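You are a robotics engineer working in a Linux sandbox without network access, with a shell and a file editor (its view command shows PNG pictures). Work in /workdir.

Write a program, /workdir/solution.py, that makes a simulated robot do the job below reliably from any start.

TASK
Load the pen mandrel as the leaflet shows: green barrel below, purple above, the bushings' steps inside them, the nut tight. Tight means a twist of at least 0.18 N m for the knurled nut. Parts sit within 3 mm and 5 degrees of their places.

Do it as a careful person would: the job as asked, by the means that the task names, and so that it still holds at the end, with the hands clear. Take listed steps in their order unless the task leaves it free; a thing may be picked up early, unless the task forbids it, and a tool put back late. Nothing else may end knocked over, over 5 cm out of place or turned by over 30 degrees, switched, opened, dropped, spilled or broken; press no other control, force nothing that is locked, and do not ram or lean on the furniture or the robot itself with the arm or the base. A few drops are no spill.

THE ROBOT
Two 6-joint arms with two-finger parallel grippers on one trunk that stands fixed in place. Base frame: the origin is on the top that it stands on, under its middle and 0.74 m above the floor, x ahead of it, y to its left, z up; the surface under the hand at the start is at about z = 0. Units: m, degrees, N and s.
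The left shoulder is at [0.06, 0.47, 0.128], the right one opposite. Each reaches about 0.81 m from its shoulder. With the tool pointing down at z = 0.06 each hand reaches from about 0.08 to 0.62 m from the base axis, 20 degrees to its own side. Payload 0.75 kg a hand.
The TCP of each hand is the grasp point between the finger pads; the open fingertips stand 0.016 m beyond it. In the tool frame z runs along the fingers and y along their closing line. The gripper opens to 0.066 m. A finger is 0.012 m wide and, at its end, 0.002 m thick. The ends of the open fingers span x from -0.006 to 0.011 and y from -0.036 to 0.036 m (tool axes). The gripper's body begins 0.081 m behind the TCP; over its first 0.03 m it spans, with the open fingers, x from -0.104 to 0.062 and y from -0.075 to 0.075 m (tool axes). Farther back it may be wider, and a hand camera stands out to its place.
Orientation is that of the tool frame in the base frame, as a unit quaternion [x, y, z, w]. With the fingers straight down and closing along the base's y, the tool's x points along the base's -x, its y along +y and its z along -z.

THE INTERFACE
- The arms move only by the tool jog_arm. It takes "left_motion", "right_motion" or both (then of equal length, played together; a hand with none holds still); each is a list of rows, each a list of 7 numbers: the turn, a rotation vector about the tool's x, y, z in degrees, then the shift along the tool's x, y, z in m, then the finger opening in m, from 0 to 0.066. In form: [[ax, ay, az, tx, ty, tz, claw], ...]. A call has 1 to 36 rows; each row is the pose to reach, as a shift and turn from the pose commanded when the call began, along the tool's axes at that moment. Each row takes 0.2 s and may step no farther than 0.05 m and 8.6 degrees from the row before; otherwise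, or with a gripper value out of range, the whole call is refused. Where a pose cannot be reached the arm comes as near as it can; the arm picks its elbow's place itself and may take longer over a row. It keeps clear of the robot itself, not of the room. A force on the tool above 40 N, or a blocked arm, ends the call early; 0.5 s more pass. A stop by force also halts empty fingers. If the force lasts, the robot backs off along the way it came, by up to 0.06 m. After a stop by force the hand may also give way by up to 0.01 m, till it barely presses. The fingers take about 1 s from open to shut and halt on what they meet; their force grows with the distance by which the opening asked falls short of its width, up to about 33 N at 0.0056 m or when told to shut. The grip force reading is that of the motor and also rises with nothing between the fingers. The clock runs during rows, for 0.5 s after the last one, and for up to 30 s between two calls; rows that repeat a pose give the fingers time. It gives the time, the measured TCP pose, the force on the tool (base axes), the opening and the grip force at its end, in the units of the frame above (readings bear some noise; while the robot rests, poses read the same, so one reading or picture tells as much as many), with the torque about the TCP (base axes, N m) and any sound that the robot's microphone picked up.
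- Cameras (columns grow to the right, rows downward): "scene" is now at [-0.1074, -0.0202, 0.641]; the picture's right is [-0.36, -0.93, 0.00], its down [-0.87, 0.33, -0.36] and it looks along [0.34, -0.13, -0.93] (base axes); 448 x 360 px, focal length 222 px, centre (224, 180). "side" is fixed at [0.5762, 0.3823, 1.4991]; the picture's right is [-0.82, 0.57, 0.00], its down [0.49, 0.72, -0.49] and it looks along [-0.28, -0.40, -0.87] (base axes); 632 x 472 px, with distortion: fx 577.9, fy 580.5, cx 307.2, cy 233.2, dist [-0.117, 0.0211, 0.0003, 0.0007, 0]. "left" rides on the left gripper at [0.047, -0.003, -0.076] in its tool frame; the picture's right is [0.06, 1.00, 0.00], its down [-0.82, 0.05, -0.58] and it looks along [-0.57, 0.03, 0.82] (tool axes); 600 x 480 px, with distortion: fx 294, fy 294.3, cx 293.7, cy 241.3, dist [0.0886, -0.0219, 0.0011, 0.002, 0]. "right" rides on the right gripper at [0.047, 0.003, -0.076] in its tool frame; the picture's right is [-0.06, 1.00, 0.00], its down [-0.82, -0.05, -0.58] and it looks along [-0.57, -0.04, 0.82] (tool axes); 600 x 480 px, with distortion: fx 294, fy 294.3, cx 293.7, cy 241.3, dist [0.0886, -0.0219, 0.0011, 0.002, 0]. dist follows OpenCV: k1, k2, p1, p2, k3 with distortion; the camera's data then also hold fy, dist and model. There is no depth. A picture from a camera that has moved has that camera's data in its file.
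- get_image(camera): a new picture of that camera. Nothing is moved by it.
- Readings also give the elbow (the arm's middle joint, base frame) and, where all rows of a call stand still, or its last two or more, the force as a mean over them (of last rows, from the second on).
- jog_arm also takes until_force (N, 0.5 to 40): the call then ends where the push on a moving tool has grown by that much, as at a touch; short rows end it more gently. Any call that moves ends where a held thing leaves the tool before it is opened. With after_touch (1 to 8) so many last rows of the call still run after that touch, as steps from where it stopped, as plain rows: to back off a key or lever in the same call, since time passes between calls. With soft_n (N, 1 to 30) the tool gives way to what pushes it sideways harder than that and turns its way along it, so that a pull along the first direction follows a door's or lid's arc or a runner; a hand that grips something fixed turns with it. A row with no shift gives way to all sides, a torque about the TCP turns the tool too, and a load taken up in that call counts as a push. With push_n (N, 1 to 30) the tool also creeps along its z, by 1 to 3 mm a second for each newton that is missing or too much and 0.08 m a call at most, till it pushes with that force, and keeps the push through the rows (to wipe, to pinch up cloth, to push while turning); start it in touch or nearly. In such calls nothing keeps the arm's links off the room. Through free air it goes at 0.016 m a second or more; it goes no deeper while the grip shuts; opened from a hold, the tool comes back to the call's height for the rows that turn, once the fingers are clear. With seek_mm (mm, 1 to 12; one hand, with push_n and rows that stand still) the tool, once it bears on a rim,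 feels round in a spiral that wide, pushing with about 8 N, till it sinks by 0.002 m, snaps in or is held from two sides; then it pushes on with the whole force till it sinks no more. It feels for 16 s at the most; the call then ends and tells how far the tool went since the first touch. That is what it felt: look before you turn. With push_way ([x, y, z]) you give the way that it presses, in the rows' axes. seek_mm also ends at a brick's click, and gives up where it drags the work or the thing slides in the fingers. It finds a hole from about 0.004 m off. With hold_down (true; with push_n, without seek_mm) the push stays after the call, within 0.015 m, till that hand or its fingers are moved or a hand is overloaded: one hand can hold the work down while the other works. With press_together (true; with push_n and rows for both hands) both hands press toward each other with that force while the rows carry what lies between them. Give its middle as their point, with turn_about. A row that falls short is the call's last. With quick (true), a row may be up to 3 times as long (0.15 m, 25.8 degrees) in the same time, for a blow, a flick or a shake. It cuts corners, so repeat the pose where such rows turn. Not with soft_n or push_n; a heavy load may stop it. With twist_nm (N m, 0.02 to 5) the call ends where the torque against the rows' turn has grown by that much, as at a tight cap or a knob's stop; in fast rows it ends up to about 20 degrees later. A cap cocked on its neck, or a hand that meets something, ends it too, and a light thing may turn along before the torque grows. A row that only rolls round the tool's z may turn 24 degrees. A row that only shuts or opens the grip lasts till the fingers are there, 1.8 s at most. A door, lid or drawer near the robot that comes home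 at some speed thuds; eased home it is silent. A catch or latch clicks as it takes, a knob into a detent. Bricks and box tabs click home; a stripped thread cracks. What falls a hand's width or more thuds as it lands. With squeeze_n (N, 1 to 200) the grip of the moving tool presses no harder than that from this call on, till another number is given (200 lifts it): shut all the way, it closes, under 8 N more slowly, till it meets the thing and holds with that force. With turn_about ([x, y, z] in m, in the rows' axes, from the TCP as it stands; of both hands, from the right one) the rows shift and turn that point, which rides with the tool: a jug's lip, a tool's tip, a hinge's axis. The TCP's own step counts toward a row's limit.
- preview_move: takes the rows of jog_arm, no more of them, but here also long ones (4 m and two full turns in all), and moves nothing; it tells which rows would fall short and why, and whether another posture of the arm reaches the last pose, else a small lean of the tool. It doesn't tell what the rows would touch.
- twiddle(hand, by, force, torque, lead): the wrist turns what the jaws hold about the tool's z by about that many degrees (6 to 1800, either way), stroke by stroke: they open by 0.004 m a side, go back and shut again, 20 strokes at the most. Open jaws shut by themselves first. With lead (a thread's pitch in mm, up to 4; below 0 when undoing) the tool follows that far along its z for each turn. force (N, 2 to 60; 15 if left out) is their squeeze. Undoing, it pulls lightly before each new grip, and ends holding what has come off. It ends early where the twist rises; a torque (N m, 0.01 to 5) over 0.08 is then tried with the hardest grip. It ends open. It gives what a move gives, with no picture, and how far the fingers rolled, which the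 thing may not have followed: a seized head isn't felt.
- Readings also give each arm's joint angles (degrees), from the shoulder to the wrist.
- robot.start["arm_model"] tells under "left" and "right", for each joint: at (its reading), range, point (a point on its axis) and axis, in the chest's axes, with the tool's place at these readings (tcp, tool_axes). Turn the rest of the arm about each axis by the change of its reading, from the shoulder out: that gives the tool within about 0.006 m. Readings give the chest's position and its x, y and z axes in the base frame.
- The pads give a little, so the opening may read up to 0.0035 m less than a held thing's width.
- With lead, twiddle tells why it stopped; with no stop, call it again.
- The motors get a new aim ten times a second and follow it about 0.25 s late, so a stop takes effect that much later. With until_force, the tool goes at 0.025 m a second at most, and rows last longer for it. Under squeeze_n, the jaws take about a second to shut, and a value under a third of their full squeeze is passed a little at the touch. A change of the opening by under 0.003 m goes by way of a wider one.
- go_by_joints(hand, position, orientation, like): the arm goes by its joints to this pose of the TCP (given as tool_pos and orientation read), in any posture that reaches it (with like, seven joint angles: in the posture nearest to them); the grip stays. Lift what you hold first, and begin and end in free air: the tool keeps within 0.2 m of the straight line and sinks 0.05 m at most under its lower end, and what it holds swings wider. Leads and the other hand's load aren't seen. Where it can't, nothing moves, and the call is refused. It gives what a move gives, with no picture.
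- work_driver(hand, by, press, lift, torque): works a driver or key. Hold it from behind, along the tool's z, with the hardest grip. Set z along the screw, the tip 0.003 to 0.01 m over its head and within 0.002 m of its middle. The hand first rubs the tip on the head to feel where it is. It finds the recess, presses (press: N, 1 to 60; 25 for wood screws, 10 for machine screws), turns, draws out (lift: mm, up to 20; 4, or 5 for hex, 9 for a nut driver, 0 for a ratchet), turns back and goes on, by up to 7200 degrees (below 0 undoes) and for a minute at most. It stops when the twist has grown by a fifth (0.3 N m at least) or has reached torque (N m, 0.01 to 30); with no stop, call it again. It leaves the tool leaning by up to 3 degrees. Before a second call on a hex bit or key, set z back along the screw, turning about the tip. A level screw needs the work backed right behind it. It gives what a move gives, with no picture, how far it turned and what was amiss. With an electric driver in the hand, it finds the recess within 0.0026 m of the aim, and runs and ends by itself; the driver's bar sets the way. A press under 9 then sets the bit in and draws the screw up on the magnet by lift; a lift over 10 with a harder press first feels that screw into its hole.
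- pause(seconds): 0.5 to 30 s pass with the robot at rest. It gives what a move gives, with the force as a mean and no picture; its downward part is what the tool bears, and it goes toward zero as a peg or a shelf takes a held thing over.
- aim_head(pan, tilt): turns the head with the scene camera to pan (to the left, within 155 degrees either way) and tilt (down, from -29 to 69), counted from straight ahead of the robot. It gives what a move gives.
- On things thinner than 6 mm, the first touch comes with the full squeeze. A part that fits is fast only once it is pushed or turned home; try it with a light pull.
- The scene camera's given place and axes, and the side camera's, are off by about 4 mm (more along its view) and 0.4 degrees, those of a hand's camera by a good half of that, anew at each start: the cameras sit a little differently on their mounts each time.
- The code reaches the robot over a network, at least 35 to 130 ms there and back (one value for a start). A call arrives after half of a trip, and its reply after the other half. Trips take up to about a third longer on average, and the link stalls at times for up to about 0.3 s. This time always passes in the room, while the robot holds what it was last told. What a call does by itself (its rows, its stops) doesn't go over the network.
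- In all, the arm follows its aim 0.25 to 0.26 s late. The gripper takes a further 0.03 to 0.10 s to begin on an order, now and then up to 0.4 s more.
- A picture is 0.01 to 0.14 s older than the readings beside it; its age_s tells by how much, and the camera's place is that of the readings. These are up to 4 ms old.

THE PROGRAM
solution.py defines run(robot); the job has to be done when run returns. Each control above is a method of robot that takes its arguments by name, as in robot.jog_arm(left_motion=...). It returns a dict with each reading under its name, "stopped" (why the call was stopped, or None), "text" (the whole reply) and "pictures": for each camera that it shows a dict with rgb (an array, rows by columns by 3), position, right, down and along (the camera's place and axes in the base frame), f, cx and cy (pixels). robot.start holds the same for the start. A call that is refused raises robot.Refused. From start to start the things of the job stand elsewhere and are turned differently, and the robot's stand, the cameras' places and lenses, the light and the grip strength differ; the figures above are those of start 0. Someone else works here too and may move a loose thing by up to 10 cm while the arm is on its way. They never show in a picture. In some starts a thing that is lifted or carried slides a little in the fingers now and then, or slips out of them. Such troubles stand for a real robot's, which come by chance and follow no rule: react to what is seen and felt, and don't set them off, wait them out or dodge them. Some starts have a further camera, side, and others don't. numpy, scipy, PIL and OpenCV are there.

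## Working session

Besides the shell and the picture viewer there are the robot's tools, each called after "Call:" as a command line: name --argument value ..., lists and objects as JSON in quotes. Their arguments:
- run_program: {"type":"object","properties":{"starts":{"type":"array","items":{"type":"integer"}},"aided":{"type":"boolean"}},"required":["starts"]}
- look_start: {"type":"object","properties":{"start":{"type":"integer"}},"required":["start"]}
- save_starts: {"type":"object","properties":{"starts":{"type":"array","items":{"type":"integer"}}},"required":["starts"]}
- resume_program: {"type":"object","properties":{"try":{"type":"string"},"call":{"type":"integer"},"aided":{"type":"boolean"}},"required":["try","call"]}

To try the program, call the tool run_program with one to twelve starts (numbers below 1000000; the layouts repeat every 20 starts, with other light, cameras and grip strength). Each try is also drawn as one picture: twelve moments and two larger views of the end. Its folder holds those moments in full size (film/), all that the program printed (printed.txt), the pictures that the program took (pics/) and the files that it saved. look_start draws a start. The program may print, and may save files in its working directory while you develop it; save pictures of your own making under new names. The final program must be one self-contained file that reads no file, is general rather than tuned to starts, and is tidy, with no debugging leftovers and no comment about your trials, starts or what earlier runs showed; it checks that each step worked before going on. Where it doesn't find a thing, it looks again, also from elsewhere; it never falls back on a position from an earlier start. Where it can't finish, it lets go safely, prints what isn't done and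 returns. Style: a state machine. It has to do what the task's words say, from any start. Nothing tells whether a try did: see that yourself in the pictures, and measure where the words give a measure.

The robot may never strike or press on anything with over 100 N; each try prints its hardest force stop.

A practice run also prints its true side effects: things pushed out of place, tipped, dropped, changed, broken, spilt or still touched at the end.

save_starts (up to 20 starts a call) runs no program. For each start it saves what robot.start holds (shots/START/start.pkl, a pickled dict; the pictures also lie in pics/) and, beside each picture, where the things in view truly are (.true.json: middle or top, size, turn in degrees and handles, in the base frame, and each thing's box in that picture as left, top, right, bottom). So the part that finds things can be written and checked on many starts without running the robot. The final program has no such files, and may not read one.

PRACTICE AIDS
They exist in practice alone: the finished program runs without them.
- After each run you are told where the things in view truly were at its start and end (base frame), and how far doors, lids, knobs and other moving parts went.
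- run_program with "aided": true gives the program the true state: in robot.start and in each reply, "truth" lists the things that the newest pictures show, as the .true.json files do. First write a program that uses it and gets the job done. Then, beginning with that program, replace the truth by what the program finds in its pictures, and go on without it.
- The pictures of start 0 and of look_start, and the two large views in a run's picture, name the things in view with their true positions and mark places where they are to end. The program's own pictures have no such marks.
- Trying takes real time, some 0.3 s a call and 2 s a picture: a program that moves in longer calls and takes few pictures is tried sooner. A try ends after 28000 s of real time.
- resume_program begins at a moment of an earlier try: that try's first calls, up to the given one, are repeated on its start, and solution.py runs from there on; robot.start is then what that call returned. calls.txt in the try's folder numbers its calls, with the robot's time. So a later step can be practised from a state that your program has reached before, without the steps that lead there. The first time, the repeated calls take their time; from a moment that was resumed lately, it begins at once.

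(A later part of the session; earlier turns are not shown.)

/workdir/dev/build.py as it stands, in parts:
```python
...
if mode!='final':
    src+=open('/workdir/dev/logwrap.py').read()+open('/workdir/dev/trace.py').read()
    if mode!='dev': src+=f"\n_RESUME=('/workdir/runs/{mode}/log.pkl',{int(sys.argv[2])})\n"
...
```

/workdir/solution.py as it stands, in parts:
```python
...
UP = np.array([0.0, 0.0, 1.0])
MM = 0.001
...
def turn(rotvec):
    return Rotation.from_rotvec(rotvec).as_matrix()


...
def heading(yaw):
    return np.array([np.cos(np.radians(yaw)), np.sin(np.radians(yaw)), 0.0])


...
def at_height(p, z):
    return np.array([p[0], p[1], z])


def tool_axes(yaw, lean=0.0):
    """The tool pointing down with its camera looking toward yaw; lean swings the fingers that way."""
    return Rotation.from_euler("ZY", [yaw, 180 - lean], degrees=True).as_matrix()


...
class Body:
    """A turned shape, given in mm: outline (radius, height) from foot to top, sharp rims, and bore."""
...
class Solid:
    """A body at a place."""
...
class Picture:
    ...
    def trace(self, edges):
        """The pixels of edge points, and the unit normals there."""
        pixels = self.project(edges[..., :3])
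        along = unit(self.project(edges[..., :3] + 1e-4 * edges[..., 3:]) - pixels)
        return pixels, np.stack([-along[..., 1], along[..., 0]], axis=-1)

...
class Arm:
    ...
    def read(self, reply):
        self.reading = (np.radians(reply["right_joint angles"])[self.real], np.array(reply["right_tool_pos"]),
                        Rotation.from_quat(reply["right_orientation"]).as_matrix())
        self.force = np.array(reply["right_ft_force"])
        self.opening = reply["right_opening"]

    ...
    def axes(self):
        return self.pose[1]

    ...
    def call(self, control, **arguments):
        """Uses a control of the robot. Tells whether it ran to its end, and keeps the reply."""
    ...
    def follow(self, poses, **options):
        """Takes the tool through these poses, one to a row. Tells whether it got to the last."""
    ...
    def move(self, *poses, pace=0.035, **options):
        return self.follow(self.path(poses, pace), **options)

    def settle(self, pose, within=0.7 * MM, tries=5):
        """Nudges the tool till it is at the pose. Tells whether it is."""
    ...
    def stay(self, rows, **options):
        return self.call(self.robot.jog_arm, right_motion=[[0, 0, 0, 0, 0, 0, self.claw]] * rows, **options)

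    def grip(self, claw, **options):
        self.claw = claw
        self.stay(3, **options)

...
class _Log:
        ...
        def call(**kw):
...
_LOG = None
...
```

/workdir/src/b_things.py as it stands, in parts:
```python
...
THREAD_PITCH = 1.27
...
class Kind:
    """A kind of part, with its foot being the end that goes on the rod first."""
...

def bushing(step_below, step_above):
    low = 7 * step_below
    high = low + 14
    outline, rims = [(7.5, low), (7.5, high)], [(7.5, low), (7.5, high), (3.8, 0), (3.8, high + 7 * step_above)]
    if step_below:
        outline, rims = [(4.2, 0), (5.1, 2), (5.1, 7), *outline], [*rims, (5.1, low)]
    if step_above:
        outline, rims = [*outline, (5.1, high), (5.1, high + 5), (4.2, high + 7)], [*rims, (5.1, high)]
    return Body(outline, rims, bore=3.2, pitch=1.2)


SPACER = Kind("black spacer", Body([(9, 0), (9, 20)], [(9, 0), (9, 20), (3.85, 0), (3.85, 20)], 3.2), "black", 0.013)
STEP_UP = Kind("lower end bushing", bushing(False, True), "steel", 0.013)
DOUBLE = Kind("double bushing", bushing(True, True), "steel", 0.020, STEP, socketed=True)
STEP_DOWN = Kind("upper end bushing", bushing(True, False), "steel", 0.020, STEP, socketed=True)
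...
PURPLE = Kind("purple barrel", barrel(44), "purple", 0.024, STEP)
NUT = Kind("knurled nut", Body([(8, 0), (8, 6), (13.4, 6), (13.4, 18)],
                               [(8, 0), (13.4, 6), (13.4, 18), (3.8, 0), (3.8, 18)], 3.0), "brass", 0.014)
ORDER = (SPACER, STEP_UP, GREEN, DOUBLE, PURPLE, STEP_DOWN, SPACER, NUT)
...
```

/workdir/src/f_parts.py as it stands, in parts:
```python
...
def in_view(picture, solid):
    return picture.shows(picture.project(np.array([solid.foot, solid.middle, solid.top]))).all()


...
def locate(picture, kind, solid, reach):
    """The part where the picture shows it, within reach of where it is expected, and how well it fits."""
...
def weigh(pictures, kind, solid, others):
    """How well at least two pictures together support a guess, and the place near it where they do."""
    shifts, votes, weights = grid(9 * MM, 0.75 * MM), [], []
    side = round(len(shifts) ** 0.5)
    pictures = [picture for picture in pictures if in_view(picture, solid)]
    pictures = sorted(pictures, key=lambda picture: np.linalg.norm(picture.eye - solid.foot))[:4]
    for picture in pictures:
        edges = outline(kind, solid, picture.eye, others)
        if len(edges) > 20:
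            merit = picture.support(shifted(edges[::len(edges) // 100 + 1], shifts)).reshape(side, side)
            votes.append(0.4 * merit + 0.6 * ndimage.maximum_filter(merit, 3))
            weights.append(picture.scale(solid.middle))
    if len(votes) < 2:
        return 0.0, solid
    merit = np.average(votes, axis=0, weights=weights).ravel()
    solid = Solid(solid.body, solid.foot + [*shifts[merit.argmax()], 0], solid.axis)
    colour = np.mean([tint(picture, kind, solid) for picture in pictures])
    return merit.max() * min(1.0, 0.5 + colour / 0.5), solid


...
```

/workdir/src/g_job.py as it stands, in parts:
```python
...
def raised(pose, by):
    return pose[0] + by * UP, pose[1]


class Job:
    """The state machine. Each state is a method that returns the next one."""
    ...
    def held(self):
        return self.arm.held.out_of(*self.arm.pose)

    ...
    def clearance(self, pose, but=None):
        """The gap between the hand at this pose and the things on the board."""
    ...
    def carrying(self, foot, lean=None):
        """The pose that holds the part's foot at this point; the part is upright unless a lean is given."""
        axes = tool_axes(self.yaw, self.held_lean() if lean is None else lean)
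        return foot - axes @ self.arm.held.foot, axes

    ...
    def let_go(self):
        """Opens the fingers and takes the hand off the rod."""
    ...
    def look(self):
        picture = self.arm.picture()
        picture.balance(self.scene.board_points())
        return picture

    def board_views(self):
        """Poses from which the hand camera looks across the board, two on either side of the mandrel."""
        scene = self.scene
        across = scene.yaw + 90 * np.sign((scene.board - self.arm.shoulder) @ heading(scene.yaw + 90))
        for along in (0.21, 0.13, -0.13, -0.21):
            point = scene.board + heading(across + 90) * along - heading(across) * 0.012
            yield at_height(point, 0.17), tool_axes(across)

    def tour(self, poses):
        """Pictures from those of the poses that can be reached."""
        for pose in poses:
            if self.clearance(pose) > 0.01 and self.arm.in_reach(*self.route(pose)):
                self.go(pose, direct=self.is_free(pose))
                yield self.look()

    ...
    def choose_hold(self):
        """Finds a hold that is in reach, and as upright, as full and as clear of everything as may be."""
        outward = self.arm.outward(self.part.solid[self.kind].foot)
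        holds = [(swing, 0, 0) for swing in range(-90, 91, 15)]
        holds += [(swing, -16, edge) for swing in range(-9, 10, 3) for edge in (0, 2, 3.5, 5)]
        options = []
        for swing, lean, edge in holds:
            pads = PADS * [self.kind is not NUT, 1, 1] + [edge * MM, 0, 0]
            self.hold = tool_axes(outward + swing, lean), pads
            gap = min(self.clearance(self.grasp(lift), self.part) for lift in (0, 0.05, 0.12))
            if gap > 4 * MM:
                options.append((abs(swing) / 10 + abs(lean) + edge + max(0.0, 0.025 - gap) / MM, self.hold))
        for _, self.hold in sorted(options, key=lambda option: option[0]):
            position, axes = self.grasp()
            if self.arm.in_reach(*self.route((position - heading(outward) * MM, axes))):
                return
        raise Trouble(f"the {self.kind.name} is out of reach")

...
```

```bash
cd /workdir
python - <<'E'
p='src/b_things.py'; s=open(p).read()
a=s.index('def bushing'); b=s.index('STEP_UP =')
s=s[:a]+'''def bushing(step_below, step_above):
    low = 7 * step_below
    high = low + 14
    outline, rims = [(7.7, low), (7.7, high)], [(7.7, low), (7.7, high), (3.9, 0), (3.9, high + 7 * step_above)]
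    if step_below:
        outline, rims = [(4.3, 0), (5.2, 2), (5.2, 7), *outline], [*rims, (5.2, low)]
    if step_above:
        outline, rims = [*outline, (5.2, high), (5.2, high + 5), (4.3, high + 7)], [*rims, (5.2, high)]
    return Body(outline, rims, bore=3.2, pitch=1.2)


SPACER = Kind("black spacer", Body([(9.1, 0), (9.1, 20)], [(9.1, 0), (9.1, 20), (3.45, 0), (3.45, 20)], 3.2),
              "black", 0.013)
'''+s[b:]
s=s.replace("(13.4, 6), (13.4, 18)]","(13.8, 6), (13.8, 18)]").replace("[(8, 0), (13.4, 6), (13.4, 18), (3.8, 0), (3.8, 18)]","[(8, 0), (13.8, 6), (13.8, 18), (3.9, 0), (3.9, 18)]")
open(p,'w').write(s)

p='src/f_parts.py'; s=open(p).read()
s=s.replace("np.array([solid.foot, solid.middle, solid.top]))).all()","np.array([solid.foot, solid.middle, solid.top]))).sum() >= 2")
s=s.replace('"""How well at least two pictures together support a guess','"""How well the nearest pictures together support a guess')
s=s.replace("    if len(votes) < 2:\n","    if not votes:\n").replace("return merit.max() * min(1.0, 0.5 + colour / 0.5), solid","return merit.max() * min(1.0, 0.5 + colour / 0.5) * (1.0 if len(votes) > 1 else 0.8), solid")
open(p,'w').write(s)

p='src/g_job.py'; s=open(p).read()
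s=s.replace('''        for along in (0.21, 0.13, -0.13, -0.21):
            point = scene.board + heading(across + 90) * along - heading(across) * 0.012
''','''        for along in (0.19, 0.12, -0.12, -0.19):
            point = scene.board + heading(across + 90) * along - heading(across) * 0.005
''')
s=s.replace('''        holds = [(swing, 0, 0) for swing in range(-90, 91, 15)]
        holds += [(swing, -16, edge) for swing in range(-9, 10, 3) for edge in (0, 2, 3.5, 5)]
''','''        holds = [(swing, lean, 0) for swing in range(-90, 91, 10) for lean in (0, -8, -16)]
        holds += [(swing, lean, edge) for swing in range(-9, 10, 3) for lean in (0, -16) for edge in (0, 2, 3.5, 5)]
''')
s=s.replace("for swing, lean, edge in holds:","for swing, lean, edge in dict.fromkeys(holds):")
s=s.replace("abs(swing) / 10 + abs(lean) + edge + max(0.0, 0.025 - gap) / MM","abs(swing) / 8 + abs(lean) / 4 + edge + max(0.0, 0.015 - gap) / MM")
s=s.replace('''        for pose in poses:
            if self.clearance(pose)''','''        if not self.arm.held:
            self.arm.claw = self.arm.WIDE
        for pose in poses:
            if self.clearance(pose)''')
open(p,'w').write(s)

p='dev/trace.py'; s=open(p).read()
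s=s.replace("_N=[0]\n","""_N=[0]
import builtins as _bi
_TF=open('trace.txt','w',buffering=1)
def print(*a,**k):
    k.pop('flush',None); _bi.print(*a,file=_TF,**k)
    if a and not str(a[0]).startswith((' ','[')): _bi.print(f'[{len(_LOG.calls)-1}]',*a)
""")
open(p,'w').write(s)
E
cat > /tmp/tail.py <<'E'

ORDER=(NUT,)
def _tr(job):
    r=job.robot.get_image(camera='right')
    return [(t['name'][:7],t['centre'],t.get('yaw'),t.get('tilt')) for t in r.get('truth',[]) if t['name'] in('mandrel stand','knurled nut')]
def _survey2(job):
    _s0(job)
    return job.choose
def _screw(job):
    A=job.arm; rb=job.robot
    def st(tag): print(' ',tag,'p',A.position,'j7 %.0f'%np.degrees(A.reading[0][5]),'f',A.force,'tq',A.reply['right_ft_torque'],'w',A.opening,_tr(job))
    over=job.carrying(job.tip+4*MM*UP); A.move(raised(over,.015),over,pace=.012); A.settle(over); st('over')
    for d in (1,-1,-3,-5):
        A.move(job.carrying(job.tip+d*MM*UP),pace=.002); st('foot %d %.4f'%(d,job.held().foot[2]))
        if A.force[2]>9: break
    p,R=A.pose
    for a0 in (0,45):
        A.follow([(job.tip+turn([0,0,-np.radians(a)])@(p-job.tip),turn([0,0,-np.radians(a)])@R) for a in np.arange(a0+5,a0+46,5)]); st('first')
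    z=job.held().foot[2]; A.held=None; A.grip(.04); st('open')
    nut=Solid(NUT.body,at_height(job.tip,z))
    for k in range(9):
        for sw in (60,150):
            pose=(nut.foot+.021*UP,tool_axes(job.yaw+sw))
            if sw==60 and k: A.move((pose[0],tool_axes(job.yaw-40)))
            A.move(pose); A.settle(pose,within=.5*MM)
            pic=job.look(); n2,q=locate(pic,NUT,nut,4*MM)
            y=A.axes[:,1]; nut.foot=nut.foot+y*((n2.foot-nut.foot)@y)
        pose=(nut.foot+.021*UP,pose[1]); A.settle(pose,within=.4*MM)
        A.grip(0.,squeeze_n=12); st('grip')
        ok=A.call(rb.jog_arm,right_motion=[[0,0,20*(i+1),0,0,0,0] for i in range(15)],twist_nm=.12); st('turned')
        if not ok:
            A.stay(2,squeeze_n=200)
            for i in range(8):
                A.call(rb.jog_arm,right_motion=[[0,0,1,0,0,0,0],[0,0,2,0,0,0,0]]); st('ramp')
        A.grip(.04); st('open')
        nut.foot[2]-=300/360*THREAD_PITCH*MM
        if not ok: break
    job.let_go(); return None
Job.screw=_screw
E
python dev/build.py dev && cat /tmp/tail.py >> solution.py
```

```text
1482 lines
```

Call:
run_program --starts '[26,28]' --aided true

```text
start 26: the program ran to its end; ended at 370 s after 272 calls; force stops 0; side effects: none; picture: runs/014_start26/film.png
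truly, at the start (base frame, m): black spacer middle [0.165, -0.12, 0.024], turned 90.0 degrees; green pen barrel middle [0.235, -0.37, 0.041], turned 90.0 degrees; purple pen barrel middle [0.235, -0.09, 0.036], turned 90.0 degrees; black spacer middle [0.165, -0.34, 0.024], turned 90.0 degrees; knurled nut middle [0.2, -0.46, 0.023], turned -90.0 degrees; mandrel leaflet middle [0.436, -0.315, 0.133], turned -97.0 degrees; blue t-shirt middle [0.342, 0.233, 0.031]; mandrel stand middle [0.2, -0.23, 0.126], turned -90.0 degrees; red t-shirt middle [0.668, -0.323, 0.031]; mandrel parts board middle [0.2, -0.23, 0.013], turned -90.0 degrees; folded green t-shirt middle [0.095, 0.195, 0.031], turned -89.0 degrees; folded green t-shirt middle [0.105, 0.199, 0.01], turned -91.0 degrees
truly, at the end (base frame, m): black spacer middle [0.165, -0.12, 0.024], turned 90.0 degrees; green pen barrel middle [0.235, -0.37, 0.041], turned 90.0 degrees; purple pen barrel middle [0.235, -0.09, 0.036], turned 90.0 degrees; end bushing middle [0.165, -0.06, 0.027], turned 90.0 degrees; black spacer middle [0.165, -0.34, 0.024], turned 90.0 degrees; knurled nut middle [0.198, -0.231, 0.239], turned 36.0 degrees; mandrel stand middle [0.198, -0.231, 0.126], turned -95.0 degrees; mandrel parts board middle [0.2, -0.23, 0.013], turned -90.0 degrees; blue t-shirt middle [0.342, 0.233, 0.031]; mandrel leaflet middle [0.436, -0.315, 0.133], turned -97.0 degrees; folded green t-shirt middle [0.095, 0.195, 0.031], turned -89.0 degrees; folded green t-shirt middle [0.105, 0.199, 0.01], turned -91.0 degrees

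start 28: the program ran to its end; ended at 320 s after 233 calls; force stops 0; side effects: none; picture: runs/014_start28/film.png
truly, at the start (base frame, m): black spacer middle [0.165, -0.12, 0.024], turned 90.0 degrees; green pen barrel middle [0.235, -0.37, 0.041], turned 90.0 degrees; purple pen barrel middle [0.235, -0.09, 0.036], turned 90.0 degrees; black spacer middle [0.165, -0.34, 0.024], turned 90.0 degrees; knurled nut middle [0.2, -0.46, 0.023], turned -90.0 degrees; mandrel leaflet middle [0.421, -0.331, 0.133], turned -95.0 degrees; blue t-shirt middle [0.342, 0.233, 0.031]; mandrel stand middle [0.2, -0.23, 0.126], turned -90.0 degrees; mandrel parts board middle [0.2, -0.23, 0.013], turned -90.0 degrees; folded green t-shirt middle [0.095, 0.195, 0.031], turned -89.0 degrees
truly, at the end (base frame, m): black spacer middle [0.165, -0.12, 0.024], turned 90.0 degrees; green pen barrel middle [0.235, -0.37, 0.041], turned 90.0 degrees; purple pen barrel middle [0.235, -0.09, 0.036], turned 90.0 degrees; black spacer middle [0.165, -0.34, 0.024], turned 90.0 degrees; knurled nut middle [0.198, -0.227, 0.239], turned 68.0 degrees; mandrel stand middle [0.198, -0.227, 0.126], turned -97.0 degrees; mandrel parts board middle [0.2, -0.23, 0.013], turned -90.0 degrees; blue t-shirt middle [0.342, 0.233, 0.031]; mandrel leaflet middle [0.421, -0.331, 0.133], turned -95.0 degrees; folded green t-shirt middle [0.095, 0.195, 0.031], turned -89.0 degrees
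```

```bash
cd /workdir; ls; ls src dev runs; wc -l src/*.py; cat /tmp/tail.py
```

```text
dev
pics
runs
shots
solution.py
src
start0
tools_show.py
view
dev:
base.py
build.py
cal1.pkl
cal14.pkl
cal16.pkl
cal2.pkl
cal3.pkl
cal6.pkl
calls.py
dbg.py
e1.py
e2.py
e3.py
e4.py
e5.py
e6.py
e7.py
fdata.pkl
fit0.pkl
grab_held.py
grab_survey.py
hand.py
kin.py
logwrap.py
mont.py
o1
o2
replay.py
t1.py
t10.py
t11.py
t12.py
t13.py
t14.py
t15.py
t16.py
t17.py
t18.py
t19.py
t2.py
t20.py
t21.py
t22.py
t23.py
t24.py
t25.py
t3.py
t4.py
t5.py
t6.py
t6b.py
t7.py
t8.py
t9.py
trace.py
vis.py

runs:
002_start0
003_start0
004_start0
005_start0
006_start0
007_start0
008_start1
008_start14
008_start16
008_start2
008_start3
008_start6
009_start1
009_start2
009_start6
010_start6
011_start2
012_start1
013_start20
013_start22
013_start23
013_start24
013_start25
013_start26
013_start27
013_start28
014_start26
014_start28

src:
a_geometry.py
b_things.py
c_picture.py
d_arm.py
e_scene.py
f_parts.py
g_job.py
  203 src/a_geometry.py
   62 src/b_things.py
  109 src/c_picture.py
  245 src/d_arm.py
  125 src/e_scene.py
  152 src/f_parts.py
  461 src/g_job.py
 1357 total

ORDER=(NUT,)
def _tr(job):
    r=job.robot.get_image(camera='right')
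    return [(t['name'][:7],t['centre'],t.get('yaw'),t.get('tilt')) for t in r.get('truth',[]) if t['name'] in('mandrel stand','knurled nut')]
def _survey2(job):
    _s0(job)
    return job.choose
def _screw(job):
    A=job.arm; rb=job.robot
    def st(tag): print(' ',tag,'p',A.position,'j7 %.0f'%np.degrees(A.reading[0][5]),'f',A.force,'tq',A.reply['right_ft_torque'],'w',A.opening,_tr(job))
    over=job.carrying(job.tip+4*MM*UP); A.move(raised(over,.015),over,pace=.012); A.settle(over); st('over')
    for d in (1,-1,-3,-5):
        A.move(job.carrying(job.tip+d*MM*UP),pace=.002); st('foot %d %.4f'%(d,job.held().foot[2]))
        if A.force[2]>9: break
    p,R=A.pose
    for a0 in (0,45):
        A.follow([(job.tip+turn([0,0,-np.radians(a)])@(p-job.tip),turn([0,0,-np.radians(a)])@R) for a in np.arange(a0+5,a0+46,5)]); st('first')
    z=job.held().foot[2]; A.held=None; A.grip(.04); st('open')
    nut=Solid(NUT.body,at_height(job.tip,z))
    for k in range(9):
        for sw in (60,150):
            pose=(nut.foot+.021*UP,tool_axes(job.yaw+sw))
            if sw==60 and k: A.move((pose[0],tool_axes(job.yaw-40)))
            A.move(pose); A.settle(pose,within=.5*MM)
            pic=job.look(); n2,q=locate(pic,NUT,nut,4*MM)
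            y=A.axes[:,1]; nut.foot=nut.foot+y*((n2.foot-nut.foot)@y)
        pose=(nut.foot+.021*UP,pose[1]); A.settle(pose,within=.4*MM)
        A.grip(0.,squeeze_n=12); st('grip')
        ok=A.call(rb.jog_arm,right_motion=[[0,0,20*(i+1),0,0,0,0] for i in range(15)],twist_nm=.12); st('turned')
        if not ok:
            A.stay(2,squeeze_n=200)
            for i in range(8):
                A.call(rb.jog_arm,right_motion=[[0,0,1,0,0,0,0],[0,0,2,0,0,0,0]]); st('ramp')
        A.grip(.04); st('open')
        nut.foot[2]-=300/360*THREAD_PITCH*MM
        if not ok: break
    job.let_go(); return None
Job.screw=_screw
```

```bash
cd /workdir; grep -nE "over|foot|first|open|grip|turned|ramp" runs/014_start26/trace.txt | cut -c1-260 | tail -80
```

```text
11:      scene Scene(board=array([ 0.1919, -0.2273,  0.016 ]), yaw=np.float64(90.65401535910006), foot=array([ 0.1915, -0.2274,  0.016 ]))
24:      held 0.84 foot by [ 1.9 -0.  -2.1] axis [0.1 0. ] -> [-2.6  0.1]
28:  over p [ 0.1917 -0.2266  0.264 ] j7 -4 f [2.6 5.7 3.4] tq [-0.2, -0.03, -0.02] w 0.0272 [('knurled', [0.2, -0.23, 0.248], -30.0, 0), ('mandrel', [0.2, -0.23, 0.126], -90.0, 0)]
29:  foot 1 0.2378 p [ 0.1909 -0.2267  0.2609] j7 -4 f [4.4 5.3 4.7] tq [-0.17, 0.2, 0.01] w 0.0272 [('knurled', [0.2, -0.23, 0.245], -30.0, 1), ('mandrel', [0.2, -0.23, 0.126], -90.0, 0)]
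30:  foot -1 0.2376 p [ 0.1911 -0.2267  0.2607] j7 -4 f [ 2.2  4.8 12.2] tq [-0.22, 0.24, -0.02] w 0.0272 [('knurled', [0.2, -0.23, 0.244], -30.0, 0), ('mandrel', [0.2, -0.23, 0.126], -90.0, 0)]
31:  first p [ 0.1915 -0.2265  0.2607] j7 42 f [-1.6 -5.9 -4.5] tq [0.3, 0.0, 0.07] w 0.0272 [('knurled', [0.2, -0.23, 0.244], -75.0, 0), ('mandrel', [0.2, -0.23, 0.126], -90.0, 0)]
32:  first p [ 0.1915 -0.2265  0.2605] j7 88 f [-2.9 -4.7 -5.7] tq [0.22, -0.03, 0.09] w 0.0272 [('knurled', [0.2, -0.23, 0.244], -120.0, 0), ('mandrel', [0.2, -0.23, 0.126], -90.0, 0)]
33:  open p [ 0.1916 -0.2265  0.2606] j7 88 f [-2.3 -2.8 -2.8] tq [-0.05, 0.03, 0.02] w 0.0398 [('knurled', [0.2, -0.23, 0.244], -120.0, 0), ('mandrel', [0.2, -0.23, 0.126], -90.0, 0)]
41:  grip p [ 0.1917 -0.2262  0.257 ] j7 -153 f [0.6 0.3 2.1] tq [-0.16, 0.04, -0.08] w 0.0269 [('knurled', [0.2, -0.23, 0.244], -119.0, 0), ('mandrel', [0.2, -0.23, 0.126], -90.0, 0)]
43:  turned p [ 0.1915 -0.2259  0.2565] j7 146 f [-3.3 -5.  -0.1] tq [0.14, -0.08, 0.05] w 0.0262 [('knurled', [0.2, -0.23, 0.244], -53.0, 0), ('mandrel', [0.2, -0.23, 0.126], -90.0, 0)]
44:  open p [ 0.1924 -0.2261  0.2565] j7 146 f [-1.5 -2.9 -2.7] tq [-0.04, -0.02, 0.03] w 0.0402 [('knurled', [0.2, -0.23, 0.244], -53.0, 0), ('mandrel', [0.2, -0.23, 0.126], -90.0, 0)]
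52:  grip p [ 0.1904 -0.2269  0.2579] j7 -154 f [4.  4.2 2.6] tq [-0.1, 0.12, 0.01] w 0.0272 [('knurled', [0.2, -0.23, 0.244], -53.0, 0), ('mandrel', [0.2, -0.23, 0.126], -90.0, 0)]
54:  turned p [ 0.1912 -0.2267  0.2576] j7 146 f [3.  5.  2.7] tq [-0.17, 0.11, 0.05] w 0.0261 [('knurled', [0.2, -0.23, 0.243], 20.0, 0), ('mandrel', [0.2, -0.23, 0.126], -90.0, 0)]
55:  open p [ 0.1911 -0.2267  0.2576] j7 146 f [2.5 3.  2.4] tq [-0.04, -0.04, 0.02] w 0.0404 [('knurled', [0.2, -0.23, 0.243], 20.0, 0), ('mandrel', [0.2, -0.23, 0.126], -90.0, 0)]
63:  grip p [ 0.1911 -0.2263  0.2561] j7 -154 f [1.3 5.2 2.1] tq [-0.27, 0.02, -0.08] w 0.0275 [('knurled', [0.2, -0.23, 0.243], 20.0, 0), ('mandrel', [0.2, -0.23, 0.126], -90.0, 0)]
65:  turned p [ 0.1911 -0.2263  0.2557] j7 146 f [2.7 5.6 0.6] tq [-0.26, 0.06, -0.01] w 0.0265 [('knurled', [0.2, -0.23, 0.242], 91.0, 0), ('mandrel', [0.2, -0.23, 0.127], -90.0, 0)]
66:  open p [ 0.1919 -0.2269  0.2552] j7 146 f [1.6 4.1 1.1] tq [-0.01, -0.03, -0.06] w 0.0403 [('knurled', [0.2, -0.23, 0.242], 91.0, 0), ('mandrel', [0.2, -0.23, 0.126], -90.0, 0)]
74:  grip p [ 0.1909 -0.2266  0.2541] j7 -154 f [4.4 5.2 2.2] tq [-0.19, 0.15, -0.01] w 0.0273 [('knurled', [0.2, -0.23, 0.242], 91.0, 0), ('mandrel', [0.2, -0.23, 0.126], -90.0, 0)]
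76:  turned p [ 0.1915 -0.2277  0.2537] j7 146 f [2.7 2.5 3.1] tq [0.01, -0.07, 0.02] w 0.0265 [('knurled', [0.2, -0.23, 0.241], 164.0, 0), ('mandrel', [0.2, -0.23, 0.126], -91.0, 0)]
77:  open p [ 0.1896 -0.2269  0.2537] j7 146 f [ 0.2  0.1 -0.8] tq [-0.01, 0.0, 0.02] w 0.04 [('knurled', [0.2, -0.23, 0.241], 164.0, 0), ('mandrel', [0.2, -0.23, 0.126], -91.0, 0)]
85:  grip p [ 0.1914 -0.2267  0.2542] j7 -154 f [1.9 6.2 3. ] tq [-0.28, 0.04, -0.03] w 0.0275 [('knurled', [0.2, -0.23, 0.241], 164.0, 0), ('mandrel', [0.2, -0.23, 0.126], -91.0, 0)]
87:  turned p [ 0.1913 -0.2266  0.2537] j7 146 f [2.5 7.  0.7] tq [-0.14, 0.12, 0.01] w 0.0263 [('knurled', [0.2, -0.23, 0.24], -124.0, 0), ('mandrel', [0.2, -0.23, 0.127], -91.0, 0)]
88:  open p [ 0.1914 -0.2267  0.2537] j7 146 f [1.9 4.5 2.1] tq [0.02, -0.05, 0.04] w 0.0403 [('knurled', [0.2, -0.23, 0.24], -124.0, 0), ('mandrel', [0.2, -0.23, 0.126], -91.0, 0)]
96:  grip p [ 0.1905 -0.2274  0.2527] j7 -154 f [-1.9 -1.1 -1.6] tq [0.19, -0.05, -0.03] w 0.0274 [('knurled', [0.2, -0.23, 0.24], -124.0, 0), ('mandrel', [0.2, -0.23, 0.126], -91.0, 0)]
98:  turned p [ 0.192  -0.2282  0.2526] j7 146 f [0.6 1.3 0.6] tq [0.12, -0.14, -0.01] w 0.0264 [('knurled', [0.2, -0.231, 0.24], -52.0, 0), ('mandrel', [0.2, -0.231, 0.126], -91.0, 0)]
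99:  open p [ 0.1919 -0.2282  0.2527] j7 146 f [ 1.1  1.7 -2. ] tq [0.16, -0.1, 0.0] w 0.0402 [('knurled', [0.2, -0.231, 0.24], -52.0, 0), ('mandrel', [0.2, -0.231, 0.126], -91.0, 0)]
107:  grip p [ 0.1923 -0.227   0.2534] j7 -154 f [-0.6 -2.5  0.2] tq [0.02, -0.02, 0.06] w 0.0273 [('knurled', [0.2, -0.231, 0.24], -52.0, 0), ('mandrel', [0.2, -0.231, 0.126], -91.0, 0)]
109:  turned p [ 0.1907 -0.2241  0.2544] j7 145 f [0.3 1.3 0.1] tq [0.02, 0.13, 0.11] w 0.0257 [('knurled', [0.2, -0.234, 0.24], 52.0, 1), ('mandrel', [0.2, -0.232, 0.127], -93.0, 1)]
110:  open p [ 0.192  -0.2248  0.2544] j7 146 f [-0.1  0.2 -0.7] tq [0.19, 0.02, 0.04] w 0.0397 [('knurled', [0.2, -0.23, 0.239], 52.0, 0), ('mandrel', [0.2, -0.23, 0.126], -93.0, 0)]
118:  grip p [ 0.1906 -0.2265  0.2494] j7 -154 f [1.7 3.1 5.7] tq [-0.17, 0.08, -0.02] w 0.0273 [('knurled', [0.2, -0.23, 0.239], 52.0, 0), ('mandrel', [0.2, -0.23, 0.126], -93.0, 0)]
120:  turned p [ 0.1957 -0.2297  0.2487] j7 -91 f [ 3.8 -0.9  0.9] tq [-0.13, 0.11, -0.06] w 0.0259 [('knurled', [0.199, -0.23, 0.239], 46.0, 0), ('mandrel', [0.199, -0.23, 0.127], -93.0, 0)]
122:  ramp p [ 0.1959 -0.2295  0.2487] j7 -91 f [ 3.3 -0.2  1.4] tq [-0.04, 0.12, 0.22] w 0.0252 [('knurled', [0.199, -0.23, 0.239], 45.0, 0), ('mandrel', [0.199, -0.23, 0.127], -93.0, 0)]
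123:  ramp p [ 0.1958 -0.2297  0.2486] j7 -89 f [ 2.1 -4.9 -0.5] tq [0.1, -0.02, 0.2] w 0.0252 [('knurled', [0.199, -0.23, 0.239], 44.0, 0), ('mandrel', [0.199, -0.23, 0.127], -94.0, 0)]
124:  ramp p [ 0.1955 -0.2296  0.2486] j7 -88 f [ 1.9 -4.9  0.1] tq [0.15, -0.05, 0.3] w 0.0252 [('knurled', [0.199, -0.23, 0.239], 44.0, 0), ('mandrel', [0.199, -0.23, 0.127], -94.0, 0)]
125:  ramp p [ 0.1953 -0.2296  0.2486] j7 -86 f [ 1.4 -4.7 -0.7] tq [0.15, -0.09, 0.31] w 0.0252 [('knurled', [0.199, -0.23, 0.239], 42.0, 0), ('mandrel', [0.199, -0.23, 0.127], -94.0, 0)]
126:  ramp p [ 0.1951 -0.2292  0.2486] j7 -84 f [3.3 0.  4.9] tq [-0.23, 0.09, 0.27] w 0.0252 [('knurled', [0.199, -0.229, 0.239], 41.0, 0), ('mandrel', [0.199, -0.23, 0.127], -95.0, 0)]
127:  ramp p [ 0.1948 -0.2293  0.2486] j7 -82 f [ 1.2 -4.6  0.1] tq [0.12, -0.23, 0.32] w 0.0252 [('knurled', [0.199, -0.229, 0.239], 39.0, 0), ('mandrel', [0.199, -0.23, 0.127], -95.0, 0)]
128:  ramp p [ 0.1947 -0.2292  0.2487] j7 -80 f [2.6 0.1 4.5] tq [-0.32, 0.03, 0.28] w 0.0252 [('knurled', [0.199, -0.229, 0.239], 37.0, 0), ('mandrel', [0.199, -0.23, 0.127], -95.0, 0)]
129:  ramp p [ 0.1944 -0.2292  0.2487] j7 -78 f [ 0.  -5.3 -3.6] tq [0.29, -0.16, 0.36] w 0.0254 [('knurled', [0.198, -0.229, 0.239], 36.0, 1), ('mandrel', [0.198, -0.23, 0.127], -95.0, 0)]
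130:  open p [ 0.1923 -0.2275  0.2491] j7 -76 f [ 0.8 -0.3 -0.2] tq [-0.25, 0.04, 0.01] w 0.0401 [('knurled', [0.198, -0.231, 0.239], 36.0, 0), ('mandrel', [0.198, -0.231, 0.126], -95.0, 0)]
```

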